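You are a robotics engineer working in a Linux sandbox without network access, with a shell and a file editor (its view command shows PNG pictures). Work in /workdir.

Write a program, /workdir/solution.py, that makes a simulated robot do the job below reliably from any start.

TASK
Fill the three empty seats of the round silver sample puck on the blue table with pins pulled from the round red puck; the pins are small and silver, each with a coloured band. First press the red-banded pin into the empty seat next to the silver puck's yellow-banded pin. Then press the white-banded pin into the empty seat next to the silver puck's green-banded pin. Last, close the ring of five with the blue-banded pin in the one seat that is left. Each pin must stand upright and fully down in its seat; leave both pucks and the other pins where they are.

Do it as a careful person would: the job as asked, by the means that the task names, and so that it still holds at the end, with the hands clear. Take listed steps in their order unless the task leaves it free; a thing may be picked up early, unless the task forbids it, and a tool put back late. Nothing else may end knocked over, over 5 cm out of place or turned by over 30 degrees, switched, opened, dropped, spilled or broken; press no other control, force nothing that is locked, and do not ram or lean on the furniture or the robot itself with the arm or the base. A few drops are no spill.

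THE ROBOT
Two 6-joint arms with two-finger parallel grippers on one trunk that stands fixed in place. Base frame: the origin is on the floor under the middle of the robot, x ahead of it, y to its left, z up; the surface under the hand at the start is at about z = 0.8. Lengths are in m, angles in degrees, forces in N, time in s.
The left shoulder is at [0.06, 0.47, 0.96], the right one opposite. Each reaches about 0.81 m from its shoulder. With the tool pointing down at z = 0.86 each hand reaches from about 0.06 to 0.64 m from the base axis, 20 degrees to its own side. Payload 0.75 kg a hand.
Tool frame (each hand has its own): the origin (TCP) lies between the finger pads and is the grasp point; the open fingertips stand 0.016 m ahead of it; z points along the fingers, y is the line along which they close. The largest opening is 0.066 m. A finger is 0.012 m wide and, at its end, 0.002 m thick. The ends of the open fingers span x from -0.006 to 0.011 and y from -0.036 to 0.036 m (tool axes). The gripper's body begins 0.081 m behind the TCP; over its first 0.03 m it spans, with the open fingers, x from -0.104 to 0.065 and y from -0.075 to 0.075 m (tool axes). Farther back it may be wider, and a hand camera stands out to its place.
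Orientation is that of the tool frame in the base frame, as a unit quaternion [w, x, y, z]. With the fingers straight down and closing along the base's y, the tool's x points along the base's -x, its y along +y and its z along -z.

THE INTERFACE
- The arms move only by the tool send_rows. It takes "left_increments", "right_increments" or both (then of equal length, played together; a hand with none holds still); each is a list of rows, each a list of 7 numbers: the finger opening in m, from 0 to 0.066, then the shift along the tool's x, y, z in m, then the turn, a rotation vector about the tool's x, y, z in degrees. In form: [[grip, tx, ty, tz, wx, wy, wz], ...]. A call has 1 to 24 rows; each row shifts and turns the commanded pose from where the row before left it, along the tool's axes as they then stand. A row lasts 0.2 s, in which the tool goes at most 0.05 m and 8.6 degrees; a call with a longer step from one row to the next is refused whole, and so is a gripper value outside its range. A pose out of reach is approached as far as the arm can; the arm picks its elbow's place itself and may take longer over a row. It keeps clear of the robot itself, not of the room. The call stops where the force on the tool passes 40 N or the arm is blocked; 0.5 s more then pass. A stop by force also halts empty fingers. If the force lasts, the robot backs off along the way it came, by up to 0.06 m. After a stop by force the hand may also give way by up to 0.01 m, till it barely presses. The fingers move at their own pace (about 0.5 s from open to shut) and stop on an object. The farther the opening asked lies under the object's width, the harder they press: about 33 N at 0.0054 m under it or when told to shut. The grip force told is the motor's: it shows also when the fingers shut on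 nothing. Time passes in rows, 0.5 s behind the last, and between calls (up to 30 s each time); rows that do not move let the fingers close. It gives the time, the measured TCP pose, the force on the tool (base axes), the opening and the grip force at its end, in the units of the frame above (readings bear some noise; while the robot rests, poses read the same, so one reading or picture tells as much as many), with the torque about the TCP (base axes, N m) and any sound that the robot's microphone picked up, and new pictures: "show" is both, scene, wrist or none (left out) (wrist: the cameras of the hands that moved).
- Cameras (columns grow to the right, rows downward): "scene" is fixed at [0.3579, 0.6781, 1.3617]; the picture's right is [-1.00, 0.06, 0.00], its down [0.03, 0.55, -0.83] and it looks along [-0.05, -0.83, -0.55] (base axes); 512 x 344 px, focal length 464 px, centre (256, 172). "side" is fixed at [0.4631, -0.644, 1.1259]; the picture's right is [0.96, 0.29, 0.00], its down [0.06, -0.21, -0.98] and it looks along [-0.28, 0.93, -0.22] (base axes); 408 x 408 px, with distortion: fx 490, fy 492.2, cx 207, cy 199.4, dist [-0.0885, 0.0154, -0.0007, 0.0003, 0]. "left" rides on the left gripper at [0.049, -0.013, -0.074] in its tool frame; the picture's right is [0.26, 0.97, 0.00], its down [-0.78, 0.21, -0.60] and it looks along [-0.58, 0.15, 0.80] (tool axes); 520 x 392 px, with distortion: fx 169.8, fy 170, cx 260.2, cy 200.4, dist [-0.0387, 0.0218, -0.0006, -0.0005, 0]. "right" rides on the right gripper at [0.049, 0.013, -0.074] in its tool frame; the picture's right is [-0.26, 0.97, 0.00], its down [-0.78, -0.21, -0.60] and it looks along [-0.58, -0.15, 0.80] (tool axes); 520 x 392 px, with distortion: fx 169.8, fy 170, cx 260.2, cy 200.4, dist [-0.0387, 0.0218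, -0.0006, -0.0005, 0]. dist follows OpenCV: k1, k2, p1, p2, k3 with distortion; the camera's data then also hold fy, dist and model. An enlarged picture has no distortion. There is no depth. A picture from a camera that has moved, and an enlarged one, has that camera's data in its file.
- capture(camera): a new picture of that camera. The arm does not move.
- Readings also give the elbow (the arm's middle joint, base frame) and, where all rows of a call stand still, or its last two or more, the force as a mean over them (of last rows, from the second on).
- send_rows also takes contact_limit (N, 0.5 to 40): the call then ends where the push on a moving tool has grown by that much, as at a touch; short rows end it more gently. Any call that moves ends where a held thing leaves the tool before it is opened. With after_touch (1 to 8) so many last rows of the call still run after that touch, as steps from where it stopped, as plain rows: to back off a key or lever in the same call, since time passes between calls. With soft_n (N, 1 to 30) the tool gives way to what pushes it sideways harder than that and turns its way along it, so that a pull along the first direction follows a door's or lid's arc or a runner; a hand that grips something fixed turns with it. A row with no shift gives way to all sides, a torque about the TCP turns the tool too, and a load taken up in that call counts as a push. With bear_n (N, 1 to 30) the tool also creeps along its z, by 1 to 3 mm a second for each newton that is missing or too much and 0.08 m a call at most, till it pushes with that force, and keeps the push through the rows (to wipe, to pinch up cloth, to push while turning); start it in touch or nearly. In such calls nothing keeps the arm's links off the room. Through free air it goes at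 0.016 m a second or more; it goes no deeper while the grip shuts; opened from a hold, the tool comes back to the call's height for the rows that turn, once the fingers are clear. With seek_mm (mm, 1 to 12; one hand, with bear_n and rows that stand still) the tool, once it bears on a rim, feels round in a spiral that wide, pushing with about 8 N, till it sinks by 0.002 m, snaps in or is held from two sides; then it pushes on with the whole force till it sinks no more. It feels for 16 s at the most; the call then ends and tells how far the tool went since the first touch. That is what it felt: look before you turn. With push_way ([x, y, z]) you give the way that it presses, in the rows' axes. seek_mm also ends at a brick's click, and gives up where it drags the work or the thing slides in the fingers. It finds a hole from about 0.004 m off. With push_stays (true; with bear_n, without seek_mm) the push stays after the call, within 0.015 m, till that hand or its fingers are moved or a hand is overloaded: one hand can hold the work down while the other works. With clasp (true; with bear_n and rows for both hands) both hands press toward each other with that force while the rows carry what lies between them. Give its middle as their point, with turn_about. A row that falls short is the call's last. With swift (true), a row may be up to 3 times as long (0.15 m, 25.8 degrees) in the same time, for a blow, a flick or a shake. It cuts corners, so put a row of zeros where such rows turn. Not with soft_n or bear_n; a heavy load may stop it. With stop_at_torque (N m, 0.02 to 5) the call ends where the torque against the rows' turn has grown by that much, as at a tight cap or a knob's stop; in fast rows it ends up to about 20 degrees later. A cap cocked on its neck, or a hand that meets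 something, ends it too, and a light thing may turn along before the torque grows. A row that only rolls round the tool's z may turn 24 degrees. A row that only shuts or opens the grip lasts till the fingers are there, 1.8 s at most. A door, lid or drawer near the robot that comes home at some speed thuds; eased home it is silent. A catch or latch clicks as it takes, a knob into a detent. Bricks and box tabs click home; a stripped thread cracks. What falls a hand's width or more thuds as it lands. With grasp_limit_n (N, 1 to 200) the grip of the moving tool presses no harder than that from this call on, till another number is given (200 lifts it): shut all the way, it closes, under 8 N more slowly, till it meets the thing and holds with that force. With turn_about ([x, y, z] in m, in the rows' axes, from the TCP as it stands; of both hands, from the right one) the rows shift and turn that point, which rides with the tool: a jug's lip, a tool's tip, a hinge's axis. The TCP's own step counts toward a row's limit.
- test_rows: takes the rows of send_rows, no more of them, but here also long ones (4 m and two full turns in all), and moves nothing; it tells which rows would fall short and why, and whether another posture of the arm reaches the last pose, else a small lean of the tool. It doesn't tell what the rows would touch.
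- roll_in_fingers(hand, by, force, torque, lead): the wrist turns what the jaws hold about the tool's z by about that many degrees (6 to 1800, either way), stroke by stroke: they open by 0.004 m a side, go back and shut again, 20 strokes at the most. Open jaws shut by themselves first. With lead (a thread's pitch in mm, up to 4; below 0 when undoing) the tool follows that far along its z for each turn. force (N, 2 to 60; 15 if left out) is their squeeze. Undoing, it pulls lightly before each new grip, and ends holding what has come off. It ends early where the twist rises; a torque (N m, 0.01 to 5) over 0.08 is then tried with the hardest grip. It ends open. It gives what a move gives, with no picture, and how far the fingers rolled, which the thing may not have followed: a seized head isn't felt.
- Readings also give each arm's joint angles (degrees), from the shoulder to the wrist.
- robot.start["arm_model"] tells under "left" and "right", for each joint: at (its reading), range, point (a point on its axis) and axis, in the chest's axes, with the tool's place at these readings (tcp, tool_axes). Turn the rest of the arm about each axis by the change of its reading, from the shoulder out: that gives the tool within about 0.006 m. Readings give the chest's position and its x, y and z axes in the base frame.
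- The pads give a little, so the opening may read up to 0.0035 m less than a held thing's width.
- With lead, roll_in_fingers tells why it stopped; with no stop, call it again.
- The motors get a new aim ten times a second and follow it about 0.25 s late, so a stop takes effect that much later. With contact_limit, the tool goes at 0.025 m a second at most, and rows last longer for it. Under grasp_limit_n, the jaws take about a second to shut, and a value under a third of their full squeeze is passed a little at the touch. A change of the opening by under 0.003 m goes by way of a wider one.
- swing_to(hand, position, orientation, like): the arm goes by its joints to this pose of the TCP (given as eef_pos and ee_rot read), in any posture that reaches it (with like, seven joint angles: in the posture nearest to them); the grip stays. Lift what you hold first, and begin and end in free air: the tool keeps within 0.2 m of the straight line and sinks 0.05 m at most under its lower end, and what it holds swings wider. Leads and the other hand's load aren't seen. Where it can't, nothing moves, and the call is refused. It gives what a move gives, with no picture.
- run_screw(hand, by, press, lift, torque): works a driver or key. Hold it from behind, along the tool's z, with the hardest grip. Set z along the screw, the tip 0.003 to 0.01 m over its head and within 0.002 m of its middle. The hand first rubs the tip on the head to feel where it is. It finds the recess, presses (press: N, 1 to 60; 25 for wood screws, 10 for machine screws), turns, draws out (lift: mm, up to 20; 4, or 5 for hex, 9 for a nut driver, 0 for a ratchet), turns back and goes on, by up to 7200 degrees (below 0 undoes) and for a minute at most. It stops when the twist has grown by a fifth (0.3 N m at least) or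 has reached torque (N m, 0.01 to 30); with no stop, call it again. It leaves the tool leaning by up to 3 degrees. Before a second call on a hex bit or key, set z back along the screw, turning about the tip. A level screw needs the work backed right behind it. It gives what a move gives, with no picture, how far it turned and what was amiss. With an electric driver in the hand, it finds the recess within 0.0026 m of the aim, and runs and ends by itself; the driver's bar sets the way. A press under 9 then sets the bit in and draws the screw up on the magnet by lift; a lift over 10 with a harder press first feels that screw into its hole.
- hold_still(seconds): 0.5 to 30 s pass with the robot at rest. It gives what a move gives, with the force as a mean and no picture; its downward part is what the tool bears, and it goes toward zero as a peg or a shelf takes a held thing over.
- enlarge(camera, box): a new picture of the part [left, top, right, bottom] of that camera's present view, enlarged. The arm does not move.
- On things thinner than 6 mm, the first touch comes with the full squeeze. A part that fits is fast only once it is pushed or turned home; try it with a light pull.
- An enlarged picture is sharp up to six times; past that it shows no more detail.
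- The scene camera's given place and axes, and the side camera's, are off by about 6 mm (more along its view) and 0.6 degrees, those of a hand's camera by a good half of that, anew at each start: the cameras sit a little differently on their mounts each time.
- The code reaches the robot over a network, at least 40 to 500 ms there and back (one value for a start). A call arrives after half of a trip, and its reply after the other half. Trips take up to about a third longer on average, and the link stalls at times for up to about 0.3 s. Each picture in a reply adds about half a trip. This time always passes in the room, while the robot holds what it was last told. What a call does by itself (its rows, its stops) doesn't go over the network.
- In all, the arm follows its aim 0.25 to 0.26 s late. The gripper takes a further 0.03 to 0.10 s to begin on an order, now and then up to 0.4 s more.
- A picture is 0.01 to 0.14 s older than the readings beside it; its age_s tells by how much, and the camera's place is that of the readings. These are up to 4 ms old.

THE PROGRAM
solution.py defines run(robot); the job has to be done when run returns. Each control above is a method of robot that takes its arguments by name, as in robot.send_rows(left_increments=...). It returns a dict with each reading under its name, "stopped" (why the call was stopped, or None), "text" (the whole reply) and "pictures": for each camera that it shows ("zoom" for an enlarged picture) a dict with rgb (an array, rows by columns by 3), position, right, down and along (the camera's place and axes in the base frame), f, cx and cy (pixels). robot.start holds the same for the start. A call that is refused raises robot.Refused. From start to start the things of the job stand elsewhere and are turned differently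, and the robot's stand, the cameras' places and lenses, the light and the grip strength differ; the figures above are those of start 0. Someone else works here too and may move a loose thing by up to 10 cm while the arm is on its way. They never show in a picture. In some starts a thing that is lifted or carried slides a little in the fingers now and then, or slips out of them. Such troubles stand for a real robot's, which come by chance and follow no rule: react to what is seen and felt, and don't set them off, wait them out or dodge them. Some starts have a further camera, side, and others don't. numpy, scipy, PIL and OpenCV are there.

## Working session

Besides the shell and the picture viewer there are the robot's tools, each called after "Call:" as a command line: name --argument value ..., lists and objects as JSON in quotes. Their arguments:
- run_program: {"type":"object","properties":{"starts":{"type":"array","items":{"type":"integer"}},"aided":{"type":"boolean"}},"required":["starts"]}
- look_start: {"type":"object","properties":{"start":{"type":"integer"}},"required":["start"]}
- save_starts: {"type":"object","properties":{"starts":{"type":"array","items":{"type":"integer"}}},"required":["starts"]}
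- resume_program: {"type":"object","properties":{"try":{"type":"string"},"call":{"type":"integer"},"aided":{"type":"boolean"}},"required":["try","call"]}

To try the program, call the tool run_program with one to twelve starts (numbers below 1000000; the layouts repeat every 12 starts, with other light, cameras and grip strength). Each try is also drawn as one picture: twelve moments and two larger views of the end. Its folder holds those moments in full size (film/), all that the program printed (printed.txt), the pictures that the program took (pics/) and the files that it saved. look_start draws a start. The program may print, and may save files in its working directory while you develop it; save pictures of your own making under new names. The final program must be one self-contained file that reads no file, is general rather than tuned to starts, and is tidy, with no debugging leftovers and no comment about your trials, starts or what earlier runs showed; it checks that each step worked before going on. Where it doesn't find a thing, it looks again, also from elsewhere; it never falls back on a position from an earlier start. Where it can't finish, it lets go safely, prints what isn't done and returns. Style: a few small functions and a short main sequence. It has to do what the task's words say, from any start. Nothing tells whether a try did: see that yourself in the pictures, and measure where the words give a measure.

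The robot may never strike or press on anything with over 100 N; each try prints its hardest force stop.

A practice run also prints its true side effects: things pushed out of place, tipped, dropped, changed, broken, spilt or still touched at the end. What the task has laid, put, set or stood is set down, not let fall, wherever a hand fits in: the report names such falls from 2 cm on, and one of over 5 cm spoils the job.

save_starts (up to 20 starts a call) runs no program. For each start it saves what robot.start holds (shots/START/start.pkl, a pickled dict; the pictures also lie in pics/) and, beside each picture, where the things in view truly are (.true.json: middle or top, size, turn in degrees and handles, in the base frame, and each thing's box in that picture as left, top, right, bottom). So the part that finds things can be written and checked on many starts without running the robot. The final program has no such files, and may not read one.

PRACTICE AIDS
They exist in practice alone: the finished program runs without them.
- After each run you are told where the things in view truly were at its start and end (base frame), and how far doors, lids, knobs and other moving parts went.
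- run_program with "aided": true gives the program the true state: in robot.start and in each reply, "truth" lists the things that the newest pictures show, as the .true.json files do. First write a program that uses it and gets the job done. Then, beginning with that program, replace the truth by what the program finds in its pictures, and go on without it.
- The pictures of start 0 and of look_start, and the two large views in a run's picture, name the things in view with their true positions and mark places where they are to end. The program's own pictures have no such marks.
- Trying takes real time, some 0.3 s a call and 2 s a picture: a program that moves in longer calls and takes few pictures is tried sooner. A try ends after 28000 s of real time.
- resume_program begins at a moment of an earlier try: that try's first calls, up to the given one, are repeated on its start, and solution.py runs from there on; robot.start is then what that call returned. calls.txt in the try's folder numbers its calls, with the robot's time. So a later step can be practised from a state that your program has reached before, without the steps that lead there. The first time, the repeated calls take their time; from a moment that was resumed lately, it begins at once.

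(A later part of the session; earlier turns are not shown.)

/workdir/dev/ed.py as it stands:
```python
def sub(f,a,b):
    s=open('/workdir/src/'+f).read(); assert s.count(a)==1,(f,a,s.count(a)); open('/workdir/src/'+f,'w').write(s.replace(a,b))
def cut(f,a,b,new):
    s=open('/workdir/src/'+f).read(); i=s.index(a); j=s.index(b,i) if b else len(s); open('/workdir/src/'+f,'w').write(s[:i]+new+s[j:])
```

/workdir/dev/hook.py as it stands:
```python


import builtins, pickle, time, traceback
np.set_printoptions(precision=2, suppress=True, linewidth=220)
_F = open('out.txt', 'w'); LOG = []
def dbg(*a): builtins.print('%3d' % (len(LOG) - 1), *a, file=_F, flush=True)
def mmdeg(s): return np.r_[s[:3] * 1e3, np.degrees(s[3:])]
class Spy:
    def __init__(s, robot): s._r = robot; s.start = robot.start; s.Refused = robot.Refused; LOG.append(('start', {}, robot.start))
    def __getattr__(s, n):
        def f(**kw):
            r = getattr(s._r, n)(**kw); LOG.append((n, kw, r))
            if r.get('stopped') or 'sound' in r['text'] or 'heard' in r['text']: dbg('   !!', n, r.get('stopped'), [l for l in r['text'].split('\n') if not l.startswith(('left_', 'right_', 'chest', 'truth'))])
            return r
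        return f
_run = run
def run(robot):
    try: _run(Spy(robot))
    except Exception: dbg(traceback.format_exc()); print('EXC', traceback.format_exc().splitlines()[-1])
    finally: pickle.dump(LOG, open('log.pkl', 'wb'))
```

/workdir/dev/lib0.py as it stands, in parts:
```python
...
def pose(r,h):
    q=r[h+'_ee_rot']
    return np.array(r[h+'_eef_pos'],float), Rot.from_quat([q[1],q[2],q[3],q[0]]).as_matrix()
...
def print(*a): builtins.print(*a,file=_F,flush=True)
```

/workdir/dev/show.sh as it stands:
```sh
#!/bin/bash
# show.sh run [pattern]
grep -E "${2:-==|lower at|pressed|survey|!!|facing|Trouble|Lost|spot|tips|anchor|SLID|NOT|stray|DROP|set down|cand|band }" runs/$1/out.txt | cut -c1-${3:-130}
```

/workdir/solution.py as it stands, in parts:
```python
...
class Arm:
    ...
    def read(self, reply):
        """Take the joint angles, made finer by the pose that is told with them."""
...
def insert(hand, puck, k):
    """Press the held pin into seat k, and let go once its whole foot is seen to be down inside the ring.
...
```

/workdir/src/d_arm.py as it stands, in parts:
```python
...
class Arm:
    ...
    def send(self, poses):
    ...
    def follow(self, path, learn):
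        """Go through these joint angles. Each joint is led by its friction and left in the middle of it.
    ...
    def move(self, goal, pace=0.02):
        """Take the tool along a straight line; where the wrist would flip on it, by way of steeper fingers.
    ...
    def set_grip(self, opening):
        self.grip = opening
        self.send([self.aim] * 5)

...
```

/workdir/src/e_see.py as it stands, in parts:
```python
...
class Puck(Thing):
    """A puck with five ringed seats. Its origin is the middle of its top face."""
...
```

```bash
cd /workdir && cat dev/build.py; python3 dev/build.py final; grep -n "dbg\|strain.last\|pickle\|open(" solution.py; awk 'length>120{print FILENAME": "FNR}' solution.py; python3 -m pyflakes solution.py 2>&1 | head; python3 -c "import ast;ast.parse(open('solution.py').read());print('parses')"; sed -n '/^class Arm/,/^# ---.*choosing/p' solution.py; sed -n '/def pin_fits/,/^class Stray/p' solution.py; tail -c 400 solution.py
```

```text
import sys,glob
src=''.join(open(f).read() for f in sorted(glob.glob('/workdir/src/*.py')))
if sys.argv[1]=='final': src=''.join(l for l in src.splitlines(True) if 'dbg(' not in l)
else: src+=open('/workdir/dev/hook.py').read()
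compile(src,'solution.py','exec'); open(sys.argv[2] if len(sys.argv)>2 else '/workdir/solution.py','w').write(src); print(src.count('\n'),'lines')
1134 lines
python3.13: No module named pyflakes
parses
class Arm:
    """Kinematics and motion of one arm with soft, sticky joints."""

    JOINTS = [0, 1, 3, 4, 5, 6]
    FINE = [1, 3, 4, 5]

    def __init__(self, robot, name):
        self.robot, self.name = robot, name
        model = robot.start["arm_model"][name]
        chest = frame(np.array(robot.start["chest axes"]).T, robot.start["chest position"])
        self.zero = np.radians(model["at"])[self.JOINTS]
        self.limits = np.radians(model["range"])[self.JOINTS]
        self.pivots = carry(chest, np.array(model["point"])[self.JOINTS])
        self.axes = unit(np.array(model["axis"])[self.JOINTS] @ chest[:3, :3].T)
        self.tool = chest @ frame(Rot.from_matrix(np.array(model["tool_axes"]).T).as_matrix(), model["tcp"])
        self.shoulder = self.pivots[1]
        self.sag = np.radians([0, -0.65, 0, 0, -0.15, 0])
        self.friction = np.radians([0.15, 1.15, 0.4, 0.15, 0.21, 0.14])
        self.read(robot.start)
        self.aim, self.grip = self.pose, min(self.gap, 0.066)

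    def forward(self, q):
        """The tool's pose and the Jacobian, for one set of joint angles or many."""
        link, ways, places = frame(position=np.zeros(q.shape[:-1] + (3,))), [], []
        for k, (axis, pivot) in enumerate(zip(self.axes, self.pivots)):
            ways.append(link[..., :3, :3] @ axis)
            places.append(link[..., :3, :3] @ pivot + link[..., :3, 3])
            turn = Rot.from_rotvec(axis * (q - self.zero)[..., k, None]).as_matrix()
            link = link @ frame(turn, pivot - turn @ pivot)
        pose = link @ self.tool
        columns = [np.concatenate([np.cross(w, pose[..., :3, 3] - p), w], -1) for w, p in zip(ways, places)]
        return pose, np.stack(columns, -1)

    def inverse(self, goal, q):
        for _ in range(40):
            pose, jac = self.forward(q)
            back = jac.swapaxes(-1, -2)
            step = np.linalg.solve(back @ jac + 1e-5 * np.eye(6), back @ between(pose, goal)[..., None])[..., 0]
            size = np.abs(step).max(-1, keepdims=True)
            q = np.clip(q + step * 0.25 / np.maximum(size, 0.25), *self.limits.T)
            if size.max() < 1e-6:
                break
        return q

    def read(self, reply):
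        """Take the joint angles, made finer by the pose that is told with them."""
        w, x, y, z = reply[self.name + "_ee_rot"]
        told = frame(Rot.from_quat([x, y, z, w]).as_matrix(), reply[self.name + "_eef_pos"])
        q = np.radians(reply[self.name + "_joint angles"])[self.JOINTS]
        pose, jac = self.forward(q)
        weight = np.array([6, 6, 6, 0.75, 0.75, 0.75])
        jac = jac * weight[:, None]
        self.q = q + np.linalg.solve(jac.T @ jac + np.eye(6), jac.T @ (weight * between(pose, told)))
        self.pose = self.forward(self.q)[0]
        self.gap = reply[self.name + "_finger_gap"]

    def send(self, poses):
        rows = []
        for pose in poses:
            step = np.linalg.inv(self.aim) @ pose
            rows.append([self.grip, *step[:3, 3].tolist(), *Rot.from_matrix(step[:3, :3]).as_rotvec(True).tolist()])
            self.aim = pose
        for first in range(0, len(rows), 24):
            reply = self.robot.send_rows(**{self.name + "_increments": rows[first:first + 24]}, show="none")
            self.read(reply)
            if reply["stopped"] or "out of reach" in reply["text"]:
                self.aim = self.pose
                return False
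        return True

    def follow(self, path, learn):
        """Go through these joint angles. Each joint is led by its friction and left in the middle of it.

        The shoulder's sag and friction grow with the reach. What is missed corrects both for the next time.
        """
        path = np.array(path)
        ways = np.diff(path, axis=0)
        ways = np.sign(ways) * (np.abs(ways) * len(ways) > np.radians(0.02))
        reach = np.linalg.norm((self.forward(path)[0][:, :3, 3] - self.shoulder)[:, :2], axis=1)
        load = np.radians(np.outer(reach - 0.55, np.eye(6)[1]))
        middle = path + self.sag - 3.5 * load
        aims = middle + np.vstack([ways[:1], ways]) * (self.friction + 1.2 * load)
        done = self.send(self.forward(np.vstack([aims, aims[-1], aims[-1], middle[-1]]))[0])
        if done:
            short = learn * np.clip(path[-1] - self.q, -0.012, 0.012)
            self.sag = self.sag + short
            self.friction = np.maximum(self.friction + short * ways[-1] * [0.2, 0.8, 0.2, 0.1, 0.2, 0.1], 0)
        return done

    def line(self, goal, pace):
        """The joint angles along the straight line to this pose."""
        step = between(self.pose, goal)
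        count = int(np.ceil(max(np.linalg.norm(step[:3]) / pace, np.linalg.norm(step[3:]) / 0.07, 1)))
        path = [self.q]
        for k in range(1, count + 1):
            path.append(self.inverse(stepped(self.pose, step * k / count), path[-1]))

    def move(self, goal, pace=0.02):
        """Take the tool along a straight line; where the wrist would flip on it, by way of steeper fingers.
        On a stretched arm the joints' friction alone can stop a call."""
        for _ in range(6):
            path = self.line(goal, pace)
            wrist = np.degrees(path[:, 4])
            if wrist.min() < min(15, wrist[0] - 5):
                self.follow(self.line(stepped(self.pose, between(self.pose, goal) / 2) @ pitched(25), pace), 0.4)
                path = self.line(goal, pace)
            if self.follow(path, 0.4) or np.linalg.norm(between(self.pose, goal) / [1, 1, 1, 10, 10, 10]) < 0.012:
                return
        raise Trouble(f"the {self.name} arm is blocked")

    def rates(self, q, point):
        """How a point in tool axes moves with each joint, and how the fingers' line of closing tips."""
        pose, jac = self.forward(q)
        return np.vstack([jac[:3] + np.cross(jac[3:].T, pose[:3, :3] @ point).T, np.cross(pose[:3, 1], UP) @ jac[3:]])

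    def nudge(self, point, shift, learn=0.25):
        """Shift a point by the shoulder's pitch and the wrist alone, which is finer than with all joints."""
        count = int(np.linalg.norm(shift) / (3 * MM)) + 1
        path = [self.q]
        for _ in range(count):
            step = np.zeros(6)
            step[self.FINE] = np.linalg.solve(self.rates(path[-1], point)[:, self.FINE], np.r_[shift / count, 0])
            path.append(path[-1] + step)
        self.follow(path, learn)

    def dip(self, point, depth):
        """Lower a point by the shoulder's pitch alone; what it meets is pressed softly."""
        step = np.eye(6)[1] * -depth / self.rates(self.q, point)[2, 1]
        self.follow(np.linspace(self.q, self.q + step, int(depth / (2 * MM)) + 2), 0)

    def set_grip(self, opening):
        self.grip = opening
        self.send([self.aim] * 5)

    def park(self, place):
        """Hang the fingers straight down at this place, mirrored to the arm's own side."""
        self.move(frame(position=place * np.sign([1, self.shoulder[1], 1])) @ leaning(0), 0.03)


# ---------------------------------------------------------------- finding the pucks and their pins

HUES = {"red": (100, 24, 19), "yellow": (140, 110, 28), "green": (28, 68, 35), "blue": (30, 35, 78)}
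BANDS = [*HUES, "white"]
RIM = circles([(33.2, -0.4)], spacing=6)
NEEDLE = np.outer([12, 15, 18], UP) * MM


def wall_colour(view, pose, radius, height):
    """The colour of a round thing's wall where it faces the camera."""
    a = np.radians(bearing(carry(np.linalg.inv(pose), view.eye)) + np.linspace(-50, 50, 21))
    return view.colour(carry(pose, np.c_[radius * np.cos(a), radius * np.sin(a), 0 * a + height] * MM))


def band_colour(view, pin):
    return wall_colour(view, pin, 5.3, 4.1)


def likeness(colour):
    """How like each of the bands this colour is."""
    logs = np.log(np.array([colour, *HUES.values()]) + 5.0)
    chroma, *hues = logs - logs.mean(1, keepdims=True)
    along, strength = unit(np.array(hues)) @ chroma, np.linalg.norm(chroma)
    return np.r_[along - np.sqrt(np.maximum(strength ** 2 - along ** 2, 0)), 0.4 - strength]


class Thing:
    """Something that holds or is a pin, with its pose as the working hand sees it.

    `pins` gives the pose on it of each colour's pin; EXTENT is what a picture of it has to show.
    """

    def fit(self, view, prior, doubt, hidden, **effort):
        def model(pose):
            edges = self.edges(view, pose)
            return edges[sample(hidden, view.project(carry(pose, edges[:, :3]))) < 0.5] if len(edges) else edges

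        pose, quality = fit(view, prior, model, doubt, **effort)
        if quality > self.GOOD_FIT:
            self.pose = pose
        return quality > self.GOOD_FIT

    def seat_of(self, colour):
        """The seat that this pin is in or over, if any."""
        near = np.linalg.norm(SEATS - self.pins.get(colour, frame())[:3, 3], axis=1) < 5 * MM
        return near.argmax() if near.any() else None

    def is_seated(self, colour):
        """Whether this pin stands upright and fully down in a seat."""
        return self.seat_of(colour) is not None and flange_heights(self.pins[colour])[1] < 1.6


class Puck(Thing):
    """A puck with five ringed seats. Its origin is the middle of its top face."""

    GOOD_FIT = 0.39
    EXTENT = np.vstack([RIM[:, :3], SEATS + 19 * MM * UP])

    def __init__(self, colour):
        self.name, self.is_red = colour + " puck", colour == "red"
        self.pose, self.pins = None, {}

    def edges(self, view, pose):
        return puck_edges(view, pose, self.pins.values())

    def obstacles(self, but=None):
        needles = [carry(self.pose @ pin, NEEDLE) for colour, pin in self.pins.items() if colour != but]
        return np.reshape(needles, (-1, 3))

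    def covers(self, view, points):
        """Which of these points lie under or behind the puck for this camera."""
        eye, points = (carry(np.linalg.inv(self.pose), p) for p in (view.eye, points))
        crossing = points + (eye - points) * points[..., 2:] / (points[..., 2:] - eye[2])
        off = np.minimum(*(np.linalg.norm(p[..., :2], axis=-1) for p in (points, crossing)))
        return (points[..., 2] < -5 * MM) & (off < 34 * MM)

    def has_colour(self, view, pose):
        """Glare can wash out the top, so the near wall is looked at too."""
        top = circles([(10, 0), (31, 0)], spacing=4)[:, :3]
        colours = view.colour(carry(pose, top)), wall_colour(view, pose, 33.5, -3)
        return any(red > 1.5 * green for red, green, _ in colours) == self.is_red

    def spot(self, view):
        """Look all over the table for a disc of the puck's size and colour."""
        grid = np.stack(np.meshgrid(np.arange(0.25, 0.78, 0.003), np.arange(-0.55, 0.55, 0.003), PUCK_TOP), -1)[:, :, 0]
        large = 66 * MM * view.f[0] / np.linalg.norm(grid - view.eye, axis=-1) > 22
        for pose, score in likely_poses(view, frame(position=grid), large, RIM, 0.7, 13):
            if score > 0.48 and self.has_colour(view, pose):
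                self.pose = pose
                return True
        return False

    def find(self, view, hidden):
        """Fit the puck near its rough place, whichever way it is turned."""
        body = circles(PUCK_EDGES[:2] + PUCK_EDGES[4:], spacing=1)
        pose = search(view, self.pose, body, spread(10, 3), 9000, (3, 2.2, 1.6, 1.2, 0.9, 0.6, 0.4))
        rings = np.vstack([circles(RING_EDGES[:2], seat) for seat in SEATS])
        field = view.blurred(3)
        pose = max((pose @ turned(a) for a in range(-36, 36, 2)),
                   key=lambda p: agreement(field, *outline(view, p, rings)))
        return self.has_colour(view, pose) and self.fit(view, pose, spread(4, 3), hidden, **WIDE_SEARCH)

    def pin_fits(self, view, hidden):
        """Fit a pin all over the play of each seat, then at the likeliest places beside the plainly seated ones."""
        def fitted(pose):
            return refine(view, pose, pin_edges(view, pose, 3), pose, spread([0.6, 0.6, 0.2], 1.7))

        play = np.vstack([SEATS] + [circles([(0.9, 0)], seat, 0.7)[:, :3] for seat in SEATS])
        fits, grid = [fitted(pose) for pose in self.pose @ frame(position=play)], self.pose @ resting_poses()
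        free = np.all([apart(view.eye, grid, pose) for pose, quality in fits if quality > 0.5], 0)
        free &= sample(hidden, view.project(grid[..., :3, 3] + WAIST * MM * UP)) < 0.5
        free &= np.linalg.norm(resting_poses()[..., :2, 3], axis=-1) < 32 * MM
        others = likely_poses(view, grid, free, pin_edges(view, self.pose, 3)[::3], 1.5, 1)
        fits += [fitted(pose) for pose, _ in others[:30]]
        return [(np.linalg.inv(self.pose) @ pose, quality) for pose, quality in fits]

    def read_pins(self, view, hidden):
        """Of fits that overlap the best counts, and in doubt the lowest."""
        fits, pins, eye = self.pin_fits(view, hidden), [], carry(np.linalg.inv(self.pose), view.eye)
        for pin, quality in sorted(fits, key=lambda found: abs(flange_heights(found[0])) @ [0.035, 0.01] - found[1]):
            if quality > 0.35 and all(apart(eye, pin, other) for other in pins):
                pins.append(pin)
        match = np.reshape([likeness(band_colour(view, self.pose @ pin)) for pin in pins], (-1, 5))
        self.pins = {BANDS[band]: pins[row] for row, band in zip(*linear_sum_assignment(match, maximize=True))}


class Stray(Thing):
    """A pin that stands free on the table."""

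    GOOD_FIT = 0.4
    EXTENT = circles([(10, 0), (10, 19)], spacing=8)[:, :3]

    def __init__(self, colour, pose, pucks):
        self.name, self.pose, self.pucks = colour + "-banded pin", pose, pucks
        self.pins = {colour: frame()}

    def in_sight(self, view, points):
        return ~np.any([puck.covers(view, points) for puck in self.pucks], 0)

    def edges(self, view, pose):
        edges = pin_edges(view, pose)
        shown = self.in_sight(view, carry(pose, edges[:, :3]))
        return edges[shown & (shown.mean() > 0.6)]

    def fit(self, view, prior, doubt, hidden, **_):
        """So small a thing needs a fine search and tells little of its lean, which is that of the table."""
        return super().fit(view, prior, doubt * [1, 1, 1, 0.3, 0.3, 0.3], hidden, count=12000)

    def obstacles(self, _):
        return np.vstack([part for puck in self.pucks for part in (puck.obstacles(), carry(puck.pose, RIM[:, :3]))])

    def candidates(self, view):
        """The poses round the present one at which a pin most likely stands."""
        grid = self.pose @ frame(position=square_grid(70, 1.2))
        allowed = self.in_sight(view, grid[..., :3, 3] + 6 * MM * UP)
        return [pose for pose, _ in likely_poses(view, grid, allowed, pin_edges(view, self.pose)[::4], 1.5, 8)[:5]]

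    def stands_at(self, view, pose, hidden):
        found = self.fit(view, pose, spread(4, 3), hidden)
        return found and BANDS[likeness(band_colour(view, self.pose)).argmax()] in self.pins


# ---------------------------------------------------------------- the hand and its camera

class Hand(Arm):
    """An arm with its camera. In tool axes, `tips` is where the fingers end, `pin` the held pin as the camera
    makes it out, and `foot` where a pin's foot is or will be, with the axes in which it is to stand upright."""

    def __init__(self, robot, name):
        super().__init__(robot, name)
        self.lens = View(robot.start["pictures"][name])
        self.mount = np.linalg.inv(self.pose) @ self.lens.pose
        self.tips, self.tips_seen = shifted(2.5, 0, 16), False
        self.foot = self.pinch(20)
        self.pin = self.holding = None

    def pinch(self, tilt):
        """Where a pin's foot stands when the fingers' lower corners have it at this tilt."""
        ahead = 0.8 / np.tan(np.radians(tilt)) - 0.7
        return self.tips @ shifted(6, 0, 0.4) @ np.linalg.inv(leaning(tilt)) @ shifted(ahead, 0, -RING_HEIGHT)

    def send(self, poses):
        done = super().send(poses)
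        if self.holding and self.gap < 0.006:
            self.holding = None
            self.set_grip(OPEN)
            raise Lost("the pin is not in the fingers")
        return done

    def zoom(self, points, margin):
        self.lens.pose = self.pose @ self.mount
        uv, full = self.lens.project(points), self.lens.size
        low, high = uv.min(0), uv.max(0)
        size = full * np.clip(((high - low) / full).max() * margin, 1 / 6, 1)
        corner = np.clip((low + high - size) / 2, 0, full - size)
        box = np.r_[np.ceil(corner), np.floor(corner + size)].astype(int).tolist()
        view = View(self.robot.enlarge(camera=self.name, box=box)["pictures"]["zoom"])
        view.pose = self.lens.pose
        return view

    def hidden(self, view):
        """A mask of what the fingers and the held pin cover."""
        y = self.gap / MM / 2
        finger = np.array([[s * (5.5 + slope * d), y - 0.7 + out * (3.3 + 0.5 * d), -d]
                           for s in (1, -1) for d in (-0.5, 45) for out, slope in ((0, 0.35), (1, 0.2))]) * MM
        solids = [carry(self.pose @ self.tips, finger * [1, s, 1]) for s in (1, -1)]
        if self.holding:
            solids.append(carry(self.pose @ self.pin, circles([(6.4, 0), (5.6, 7)])[:, :3]))
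        mask = np.zeros(view.rgb.shape[:2], np.float32)
        for points in solids:
            cv2.fillConvexPoly(mask, cv2.convexHull(view.project(points).astype(np.int32)), 1)
        return mask

    def see_tips(self):
        """Measure where the fingers' ends lie for this camera."""
        self.set_grip(0.05)
        edges, tips = finger_edges(self.gap), self.pose @ self.tips
        view = self.zoom(carry(tips, edges[:, :3]), 1.3)
        tips, quality = fit(view, tips, lambda _: edges, spread(3, 0.3), **WIDE_SEARCH)
        if quality > 0.6:
            self.tips, self.tips_seen = np.linalg.inv(self.pose) @ tips, True
        self.set_grip(OPEN)

    def see_pin(self, view=None, margin=0.09):
        """Measure how the held pin sits in the fingers. It counts as slid only where that fits better by a margin."""
        before = self.pose @ self.pin
        view = view or self.zoom(carry(before, 8 * MM * UP)[None], 1)
        model = partial(pin_edges, view)
        pin, quality = refine(view, before, model(before), before, spread(0.15, 1))
        shift = pin[:3, 3] - before[:3, 3]
        shift -= self.ray() * (self.ray() @ shift)
        swung = [before @ tipped(angle) for angle in (-14, -8, 8, 14)]
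        fits = [refine(view, pose, model(pose), pose, spread(0.5, 2)) for pose in swung]
        doubt = turned_spread(before, [1.3, 0.3, 1.3], [1.5, 7, 0.1])
        fits.append(fit(view, before, model, doubt, count=2400))
        if max(quality, best_of(fits)[1]) < 0.36:
            fits.append(fit(view, before, model, 2.2 * doubt, **WIDE_SEARCH))
        slid, better = best_of(fits)
        if better > quality + margin:
            pin, quality, shift = slid, better, slid[:3, 3] - before[:3, 3]
        if quality < 0.22:
            raise Lost("the held pin is not made out")
        self.pin = np.linalg.inv(self.pose) @ pin
        self.foot[:3, 3] += shift @ self.pose[:3, :3]

    def ray(self):
        return unit(self.pose[:3, :3] @ (self.foot[:3, 3] - self.mount[:3, 3]))

    def anchor(self, deeper):
        """Depth is what the camera tells worst. Move the foot along the line of sight by so many mm."""
        self.foot[:3, 3] += np.clip(deeper, -1.2, 1.2) * MM * self.ray() @ self.pose[:3, :3]

    def track(self, thing, far=False):
        """Measure the thing and the held pin anew; from close by, in one picture."""
        points = carry(thing.pose, thing.EXTENT)
        close = self.holding and not far
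        if close:
            points = np.vstack([points, carry(self.pose @ self.pin, np.outer([0, 20 * MM], UP))])
        view = self.zoom(points, 1.15 if far else 1.08)
        if self.holding:
            self.see_pin(view if close else None)
        if not far and thing.fit(view, thing.pose, spread(1.5, 0.8), self.hidden(view)):
            return view
        if not thing.fit(view, thing.pose, spread(4, 2.5), self.hidden(view), **WIDE_SEARCH):
            raise Lost(f"the {thing.name} is not where it was")
        return view

    def offset(self, spot):
        """Where the foot is from this spot, in mm."""
        return (np.linalg.inv(spot) @ self.pose @ self.foot)[:3, 3] / MM

    def shift_foot(self, spot, to):
        self.nudge(self.foot[:3, 3], spot[:3, :3] @ (to - self.offset(spot)) * MM)

    def bring_foot(self, pose, pace=0.02):
        self.move(pose @ np.linalg.inv(self.foot), pace)

    def grasp(self, colour, pin, loose):
        """Close on a pin with this pose, which tells its depth better than the picture of it in the fingers.
        A loose pin is lifted clear before it is squeezed."""
        self.pin = np.linalg.inv(self.pose) @ pin
        self.foot[:3, 3] = stood = self.pin[:3, 3]
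        self.holding = colour
        if loose:
            self.set_grip(GENTLE)
            self.nudge(stood, 8 * MM * UP)
        self.set_grip(FIRM)
        self.see_pin(margin=-1)
        self.anchor(0.7 * self.ray() @ self.pose[:3, :3] @ (stood - self.foot[:3, 3]) / MM)

    def release(self, spot):
        self.holding = None
        self.set_grip(OPEN)
        self.shift_foot(spot, 26 * UP)

    def rise(self, height):
        """Lift the foot to at least this height in mm over the pucks."""
        short = PUCK_TOP + height * MM - (self.pose @ self.foot)[2, 3]
        if short > 8 * MM:
            self.nudge(self.foot[:3, 3], short * UP)

    def withdraw(self):
        self.rise(40)
        self.bring_foot(self.pose @ self.foot @ shifted(x=-90, z=70))

    def retire(self):
        if (self.pose @ self.foot)[2, 3] < PUCK_TOP + 0.1:
            self.withdraw()
        self.park(PARKED)


# ---------------------------------------------------------------- choosing how to hold the hand
    def pin_fits(self, view, hidden):
        """Fit a pin all over the play of each seat, then at the likeliest places beside the plainly seated ones."""
        def fitted(pose):
            return refine(view, pose, pin_edges(view, pose, 3), pose, spread([0.6, 0.6, 0.2], 1.7))

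        play = np.vstack([SEATS] + [circles([(0.9, 0)], seat, 0.7)[:, :3] for seat in SEATS])
        fits, grid = [fitted(pose) for pose in self.pose @ frame(position=play)], self.pose @ resting_poses()
        free = np.all([apart(view.eye, grid, pose) for pose, quality in fits if quality > 0.5], 0)
        free &= sample(hidden, view.project(grid[..., :3, 3] + WAIST * MM * UP)) < 0.5
        free &= np.linalg.norm(resting_poses()[..., :2, 3], axis=-1) < 32 * MM
        others = likely_poses(view, grid, free, pin_edges(view, self.pose, 3)[::3], 1.5, 1)
        fits += [fitted(pose) for pose, _ in others[:30]]
        return [(np.linalg.inv(self.pose) @ pose, quality) for pose, quality in fits]

    def read_pins(self, view, hidden):
        """Of fits that overlap the best counts, and in doubt the lowest."""
        fits, pins, eye = self.pin_fits(view, hidden), [], carry(np.linalg.inv(self.pose), view.eye)
        for pin, quality in sorted(fits, key=lambda found: abs(flange_heights(found[0])) @ [0.035, 0.01] - found[1]):
            if quality > 0.35 and all(apart(eye, pin, other) for other in pins):
                pins.append(pin)
        match = np.reshape([likeness(band_colour(view, self.pose @ pin)) for pin in pins], (-1, 5))
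        self.pins = {BANDS[band]: pins[row] for row, band in zip(*linear_sum_assignment(match, maximize=True))}


class Stray(Thing):
    set_down(hand, self.free_place(hand))
            with suppress(Trouble, Lost, self.robot.Refused):
                hand.retire()


def run(robot):
    job = Job(robot)
    try:
        job.prepare()
        job.fill()
    except (Trouble, robot.Refused) as why:
        print(f"Not done, as {why}. Pins not seen seated: {', '.join(c for c in ORDER if c not in job.seated())}.")
    job.finish()
```

```bash
cd /workdir && dev/show.sh 037_start55 "==|pressed|survey|!!|Lost|SLID|NOT" 170; dev/show.sh 037_start14 "==|pressed|survey|!!|Lost|SLID|NOT" 170
```

```text
 10   survey silver puck {'yellow': 1, 'green': 0} rim 0.3 [531.85  94.41 825.81] lean 7.1 ok
 13   survey red puck {'green': 1, 'white': 3, 'yellow': 2, 'blue': 0, 'red': 4} rim 0.1 [ 616.41 -144.95  823.6 ] lean 6.4 ok
 13 == red right tilt 45 from red puck [  6.54 -19.89  -0.09] 
 38   NOT FOUND silver puck
 44   survey silver puck {'yellow': 1, 'green': 0} rim 0.3 [530.05  96.89 829.29] lean 7.1 ok
 62   pressed [ 1.91 -0.16  3.18] rim 2.55 3.11
 72   pressed [ 0.03 -0.38  0.13] rim -0.62 0.18
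 78   survey silver puck {'yellow': 1, 'green': 0, 'red': 2} rim 0.3 [531.04  96.82 829.62] lean 6.9 ok
 81   survey red puck {'white': 3, 'yellow': 2, 'green': 1, 'blue': 0} rim 0.1 [ 617.84 -141.18  826.07] lean 6.3 ok
 81 == white right tilt 45 from red puck [-16.85 -12.39   0.03] 
100   survey silver puck {'yellow': 1, 'green': 0, 'red': 2} rim 0.3 [525.83  98.79 827.68] lean 6.2 ok
121   pressed [ 0.82 -0.62 -0.2 ] rim -0.66 -0.45
127   survey silver puck {'yellow': 1, 'green': 0, 'red': 2, 'white': 4} rim 0.2 [530.07  94.84 827.59] lean 6.9 ok
130   survey red puck {'yellow': 2, 'blue': 0, 'green': 1} rim 0.1 [ 619.53 -142.03  826.34] lean 6.7 ok
130 == blue right tilt 42 from red puck [21.1   0.03 -0.01] 
149   survey silver puck {'yellow': 1, 'green': 0, 'white': 4, 'red': 2} rim 0.3 [530.25  94.26 827.23] lean 6.8 ok
171   pressed [ 0.55  0.15 -0.22] rim -0.75 -0.39
177   survey silver puck {'yellow': 1, 'green': 0, 'blue': 3, 'red': 2, 'white': 4} rim 0.3 [528.32  94.63 828.03] lean 6.7 ok
 10   survey silver puck {'green': 3, 'yellow': 4} rim 0.1 [379.11 147.12 818.02] lean 2.4 ok
 13   survey red puck {'white': 3, 'green': 1, 'red': 4, 'yellow': 2, 'blue': 0} rim 0.2 [ 386.02 -132.86  813.85] lean 3.1 ok
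 13 == red left tilt 45 from red puck [  6.32 -19.85   0.08] 
 37   survey silver puck {'green': 3, 'yellow': 4} rim 0.1 [387.35 147.86 820.47] lean 4.4 ok
 57   pressed [ 0.23 -0.94 -0.29] rim -0.76 -0.53
 63   survey silver puck {'green': 3, 'red': 0, 'yellow': 4} rim 0.2 [379.58 148.17 817.97] lean 2.5 ok
 66   survey red puck {'yellow': 2, 'blue': 0, 'white': 3, 'green': 1} rim 0.1 [ 385.11 -130.68  813.49] lean 3.3 ok
 66 == white left tilt 39 from red puck [-16.95 -12.34  -0.05] 
 87   survey silver puck {'green': 3, 'red': 0, 'yellow': 4} rim 0.1 [386.07 148.49 819.79] lean 4.2 ok
107   pressed [ 0.18 -1.05  2.92] rim 2.40 2.73
117   pressed [-0.18 -0.17 -0.18] rim -0.58 -0.47
123   survey silver puck {'green': 3, 'red': 0, 'white': 2, 'yellow': 4} rim 0.1 [378.3  149.39 817.15] lean 2.5 ok
126   survey red puck {'yellow': 2, 'blue': 0, 'green': 1} rim 0.2 [ 384.11 -129.84  812.48] lean 3.3 ok
126 == blue left tilt 45 from red puck [20.86  0.09  0.06] 
145   survey silver puck {'red': 0, 'white': 2, 'green': 3, 'yellow': 4} rim 0.1 [386.32 148.59 820.04] lean 4.4 ok
160   pressed [ 0.4   0.43 -0.18] rim -0.82 -0.25
166   survey silver puck {'blue': 1, 'green': 3, 'white': 2, 'red': 0, 'yellow': 4} rim 0.1 [379.68 150.76 817.92] lean 2.6 ok
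```

```bash
cd /workdir && python3 - <<'E'
import sys; sys.path.insert(0,'dev')
from ed import *
cut('d_arm.py','    def send(self, poses):','    def follow(self','''    def send(self, poses):
        """Command these poses, one to a row. Tells whether the arm went through all of them."""
        for first in range(0, len(poses), 24):
            aims = np.array([self.aim, *poses[first:first + 24]])
            steps = np.linalg.inv(aims[:-1]) @ aims[1:]
            turns = Rot.from_matrix(steps[:, :3, :3]).as_rotvec(degrees=True)
            rows = np.c_[np.full(len(steps), self.grip), steps[:, :3, 3], turns].tolist()
            reply = self.robot.send_rows(**{self.name + "_increments": rows}, show="none")
            self.read(reply)
            if reply["stopped"] or "out of reach" in reply["text"]:
                self.aim = self.pose
                return False
            self.aim = aims[-1]
        return True

''')
sub('e_see.py','''class Puck(Thing):''','''class Puck(Thing):''')
E
python3 dev/build.py final; awk 'length>120{print FILENAME": "FNR}' solution.py; grep -c "dbg\|truth" solution.py
OMP_NUM_THREADS=1 python3 - <<'E'
import pickle,numpy as np,importlib.util
def load(p):
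    g={'__name__':'s','dbg':lambda *a:None}; exec(open(p).read().split('import builtins, pickle')[0],g); return g
start=pickle.load(open('/workdir/shots/0/start.pkl','rb'))
res=[]
for p in ('/workdir/solution.py','/workdir/runs/037_start14/solution.py'):
    g=load(p); sent=[]
    class R:
        pass
    R.start=start
    R.send_rows=staticmethod(lambda **k:(sent.append(k['left_increments']),{**start,'stopped':None,'text':''})[1])
    a=g['Arm'](R,'left'); a.move(a.pose@g['shifted'](30,120,40),0.004); a.set_grip(0.02); res.append(sent)
print([len(s) for s in res[0]],[len(s) for s in res[1]],max(np.abs(np.array(x)-np.array(y)).max() for x,y in zip(*res)),type(res[0][0][0][0]))
E
cp solution.py dev/final_038.py
```

```text
1135 lines
0
[24, 13, 5] [24, 13, 5] 0.0 <class 'float'>
```

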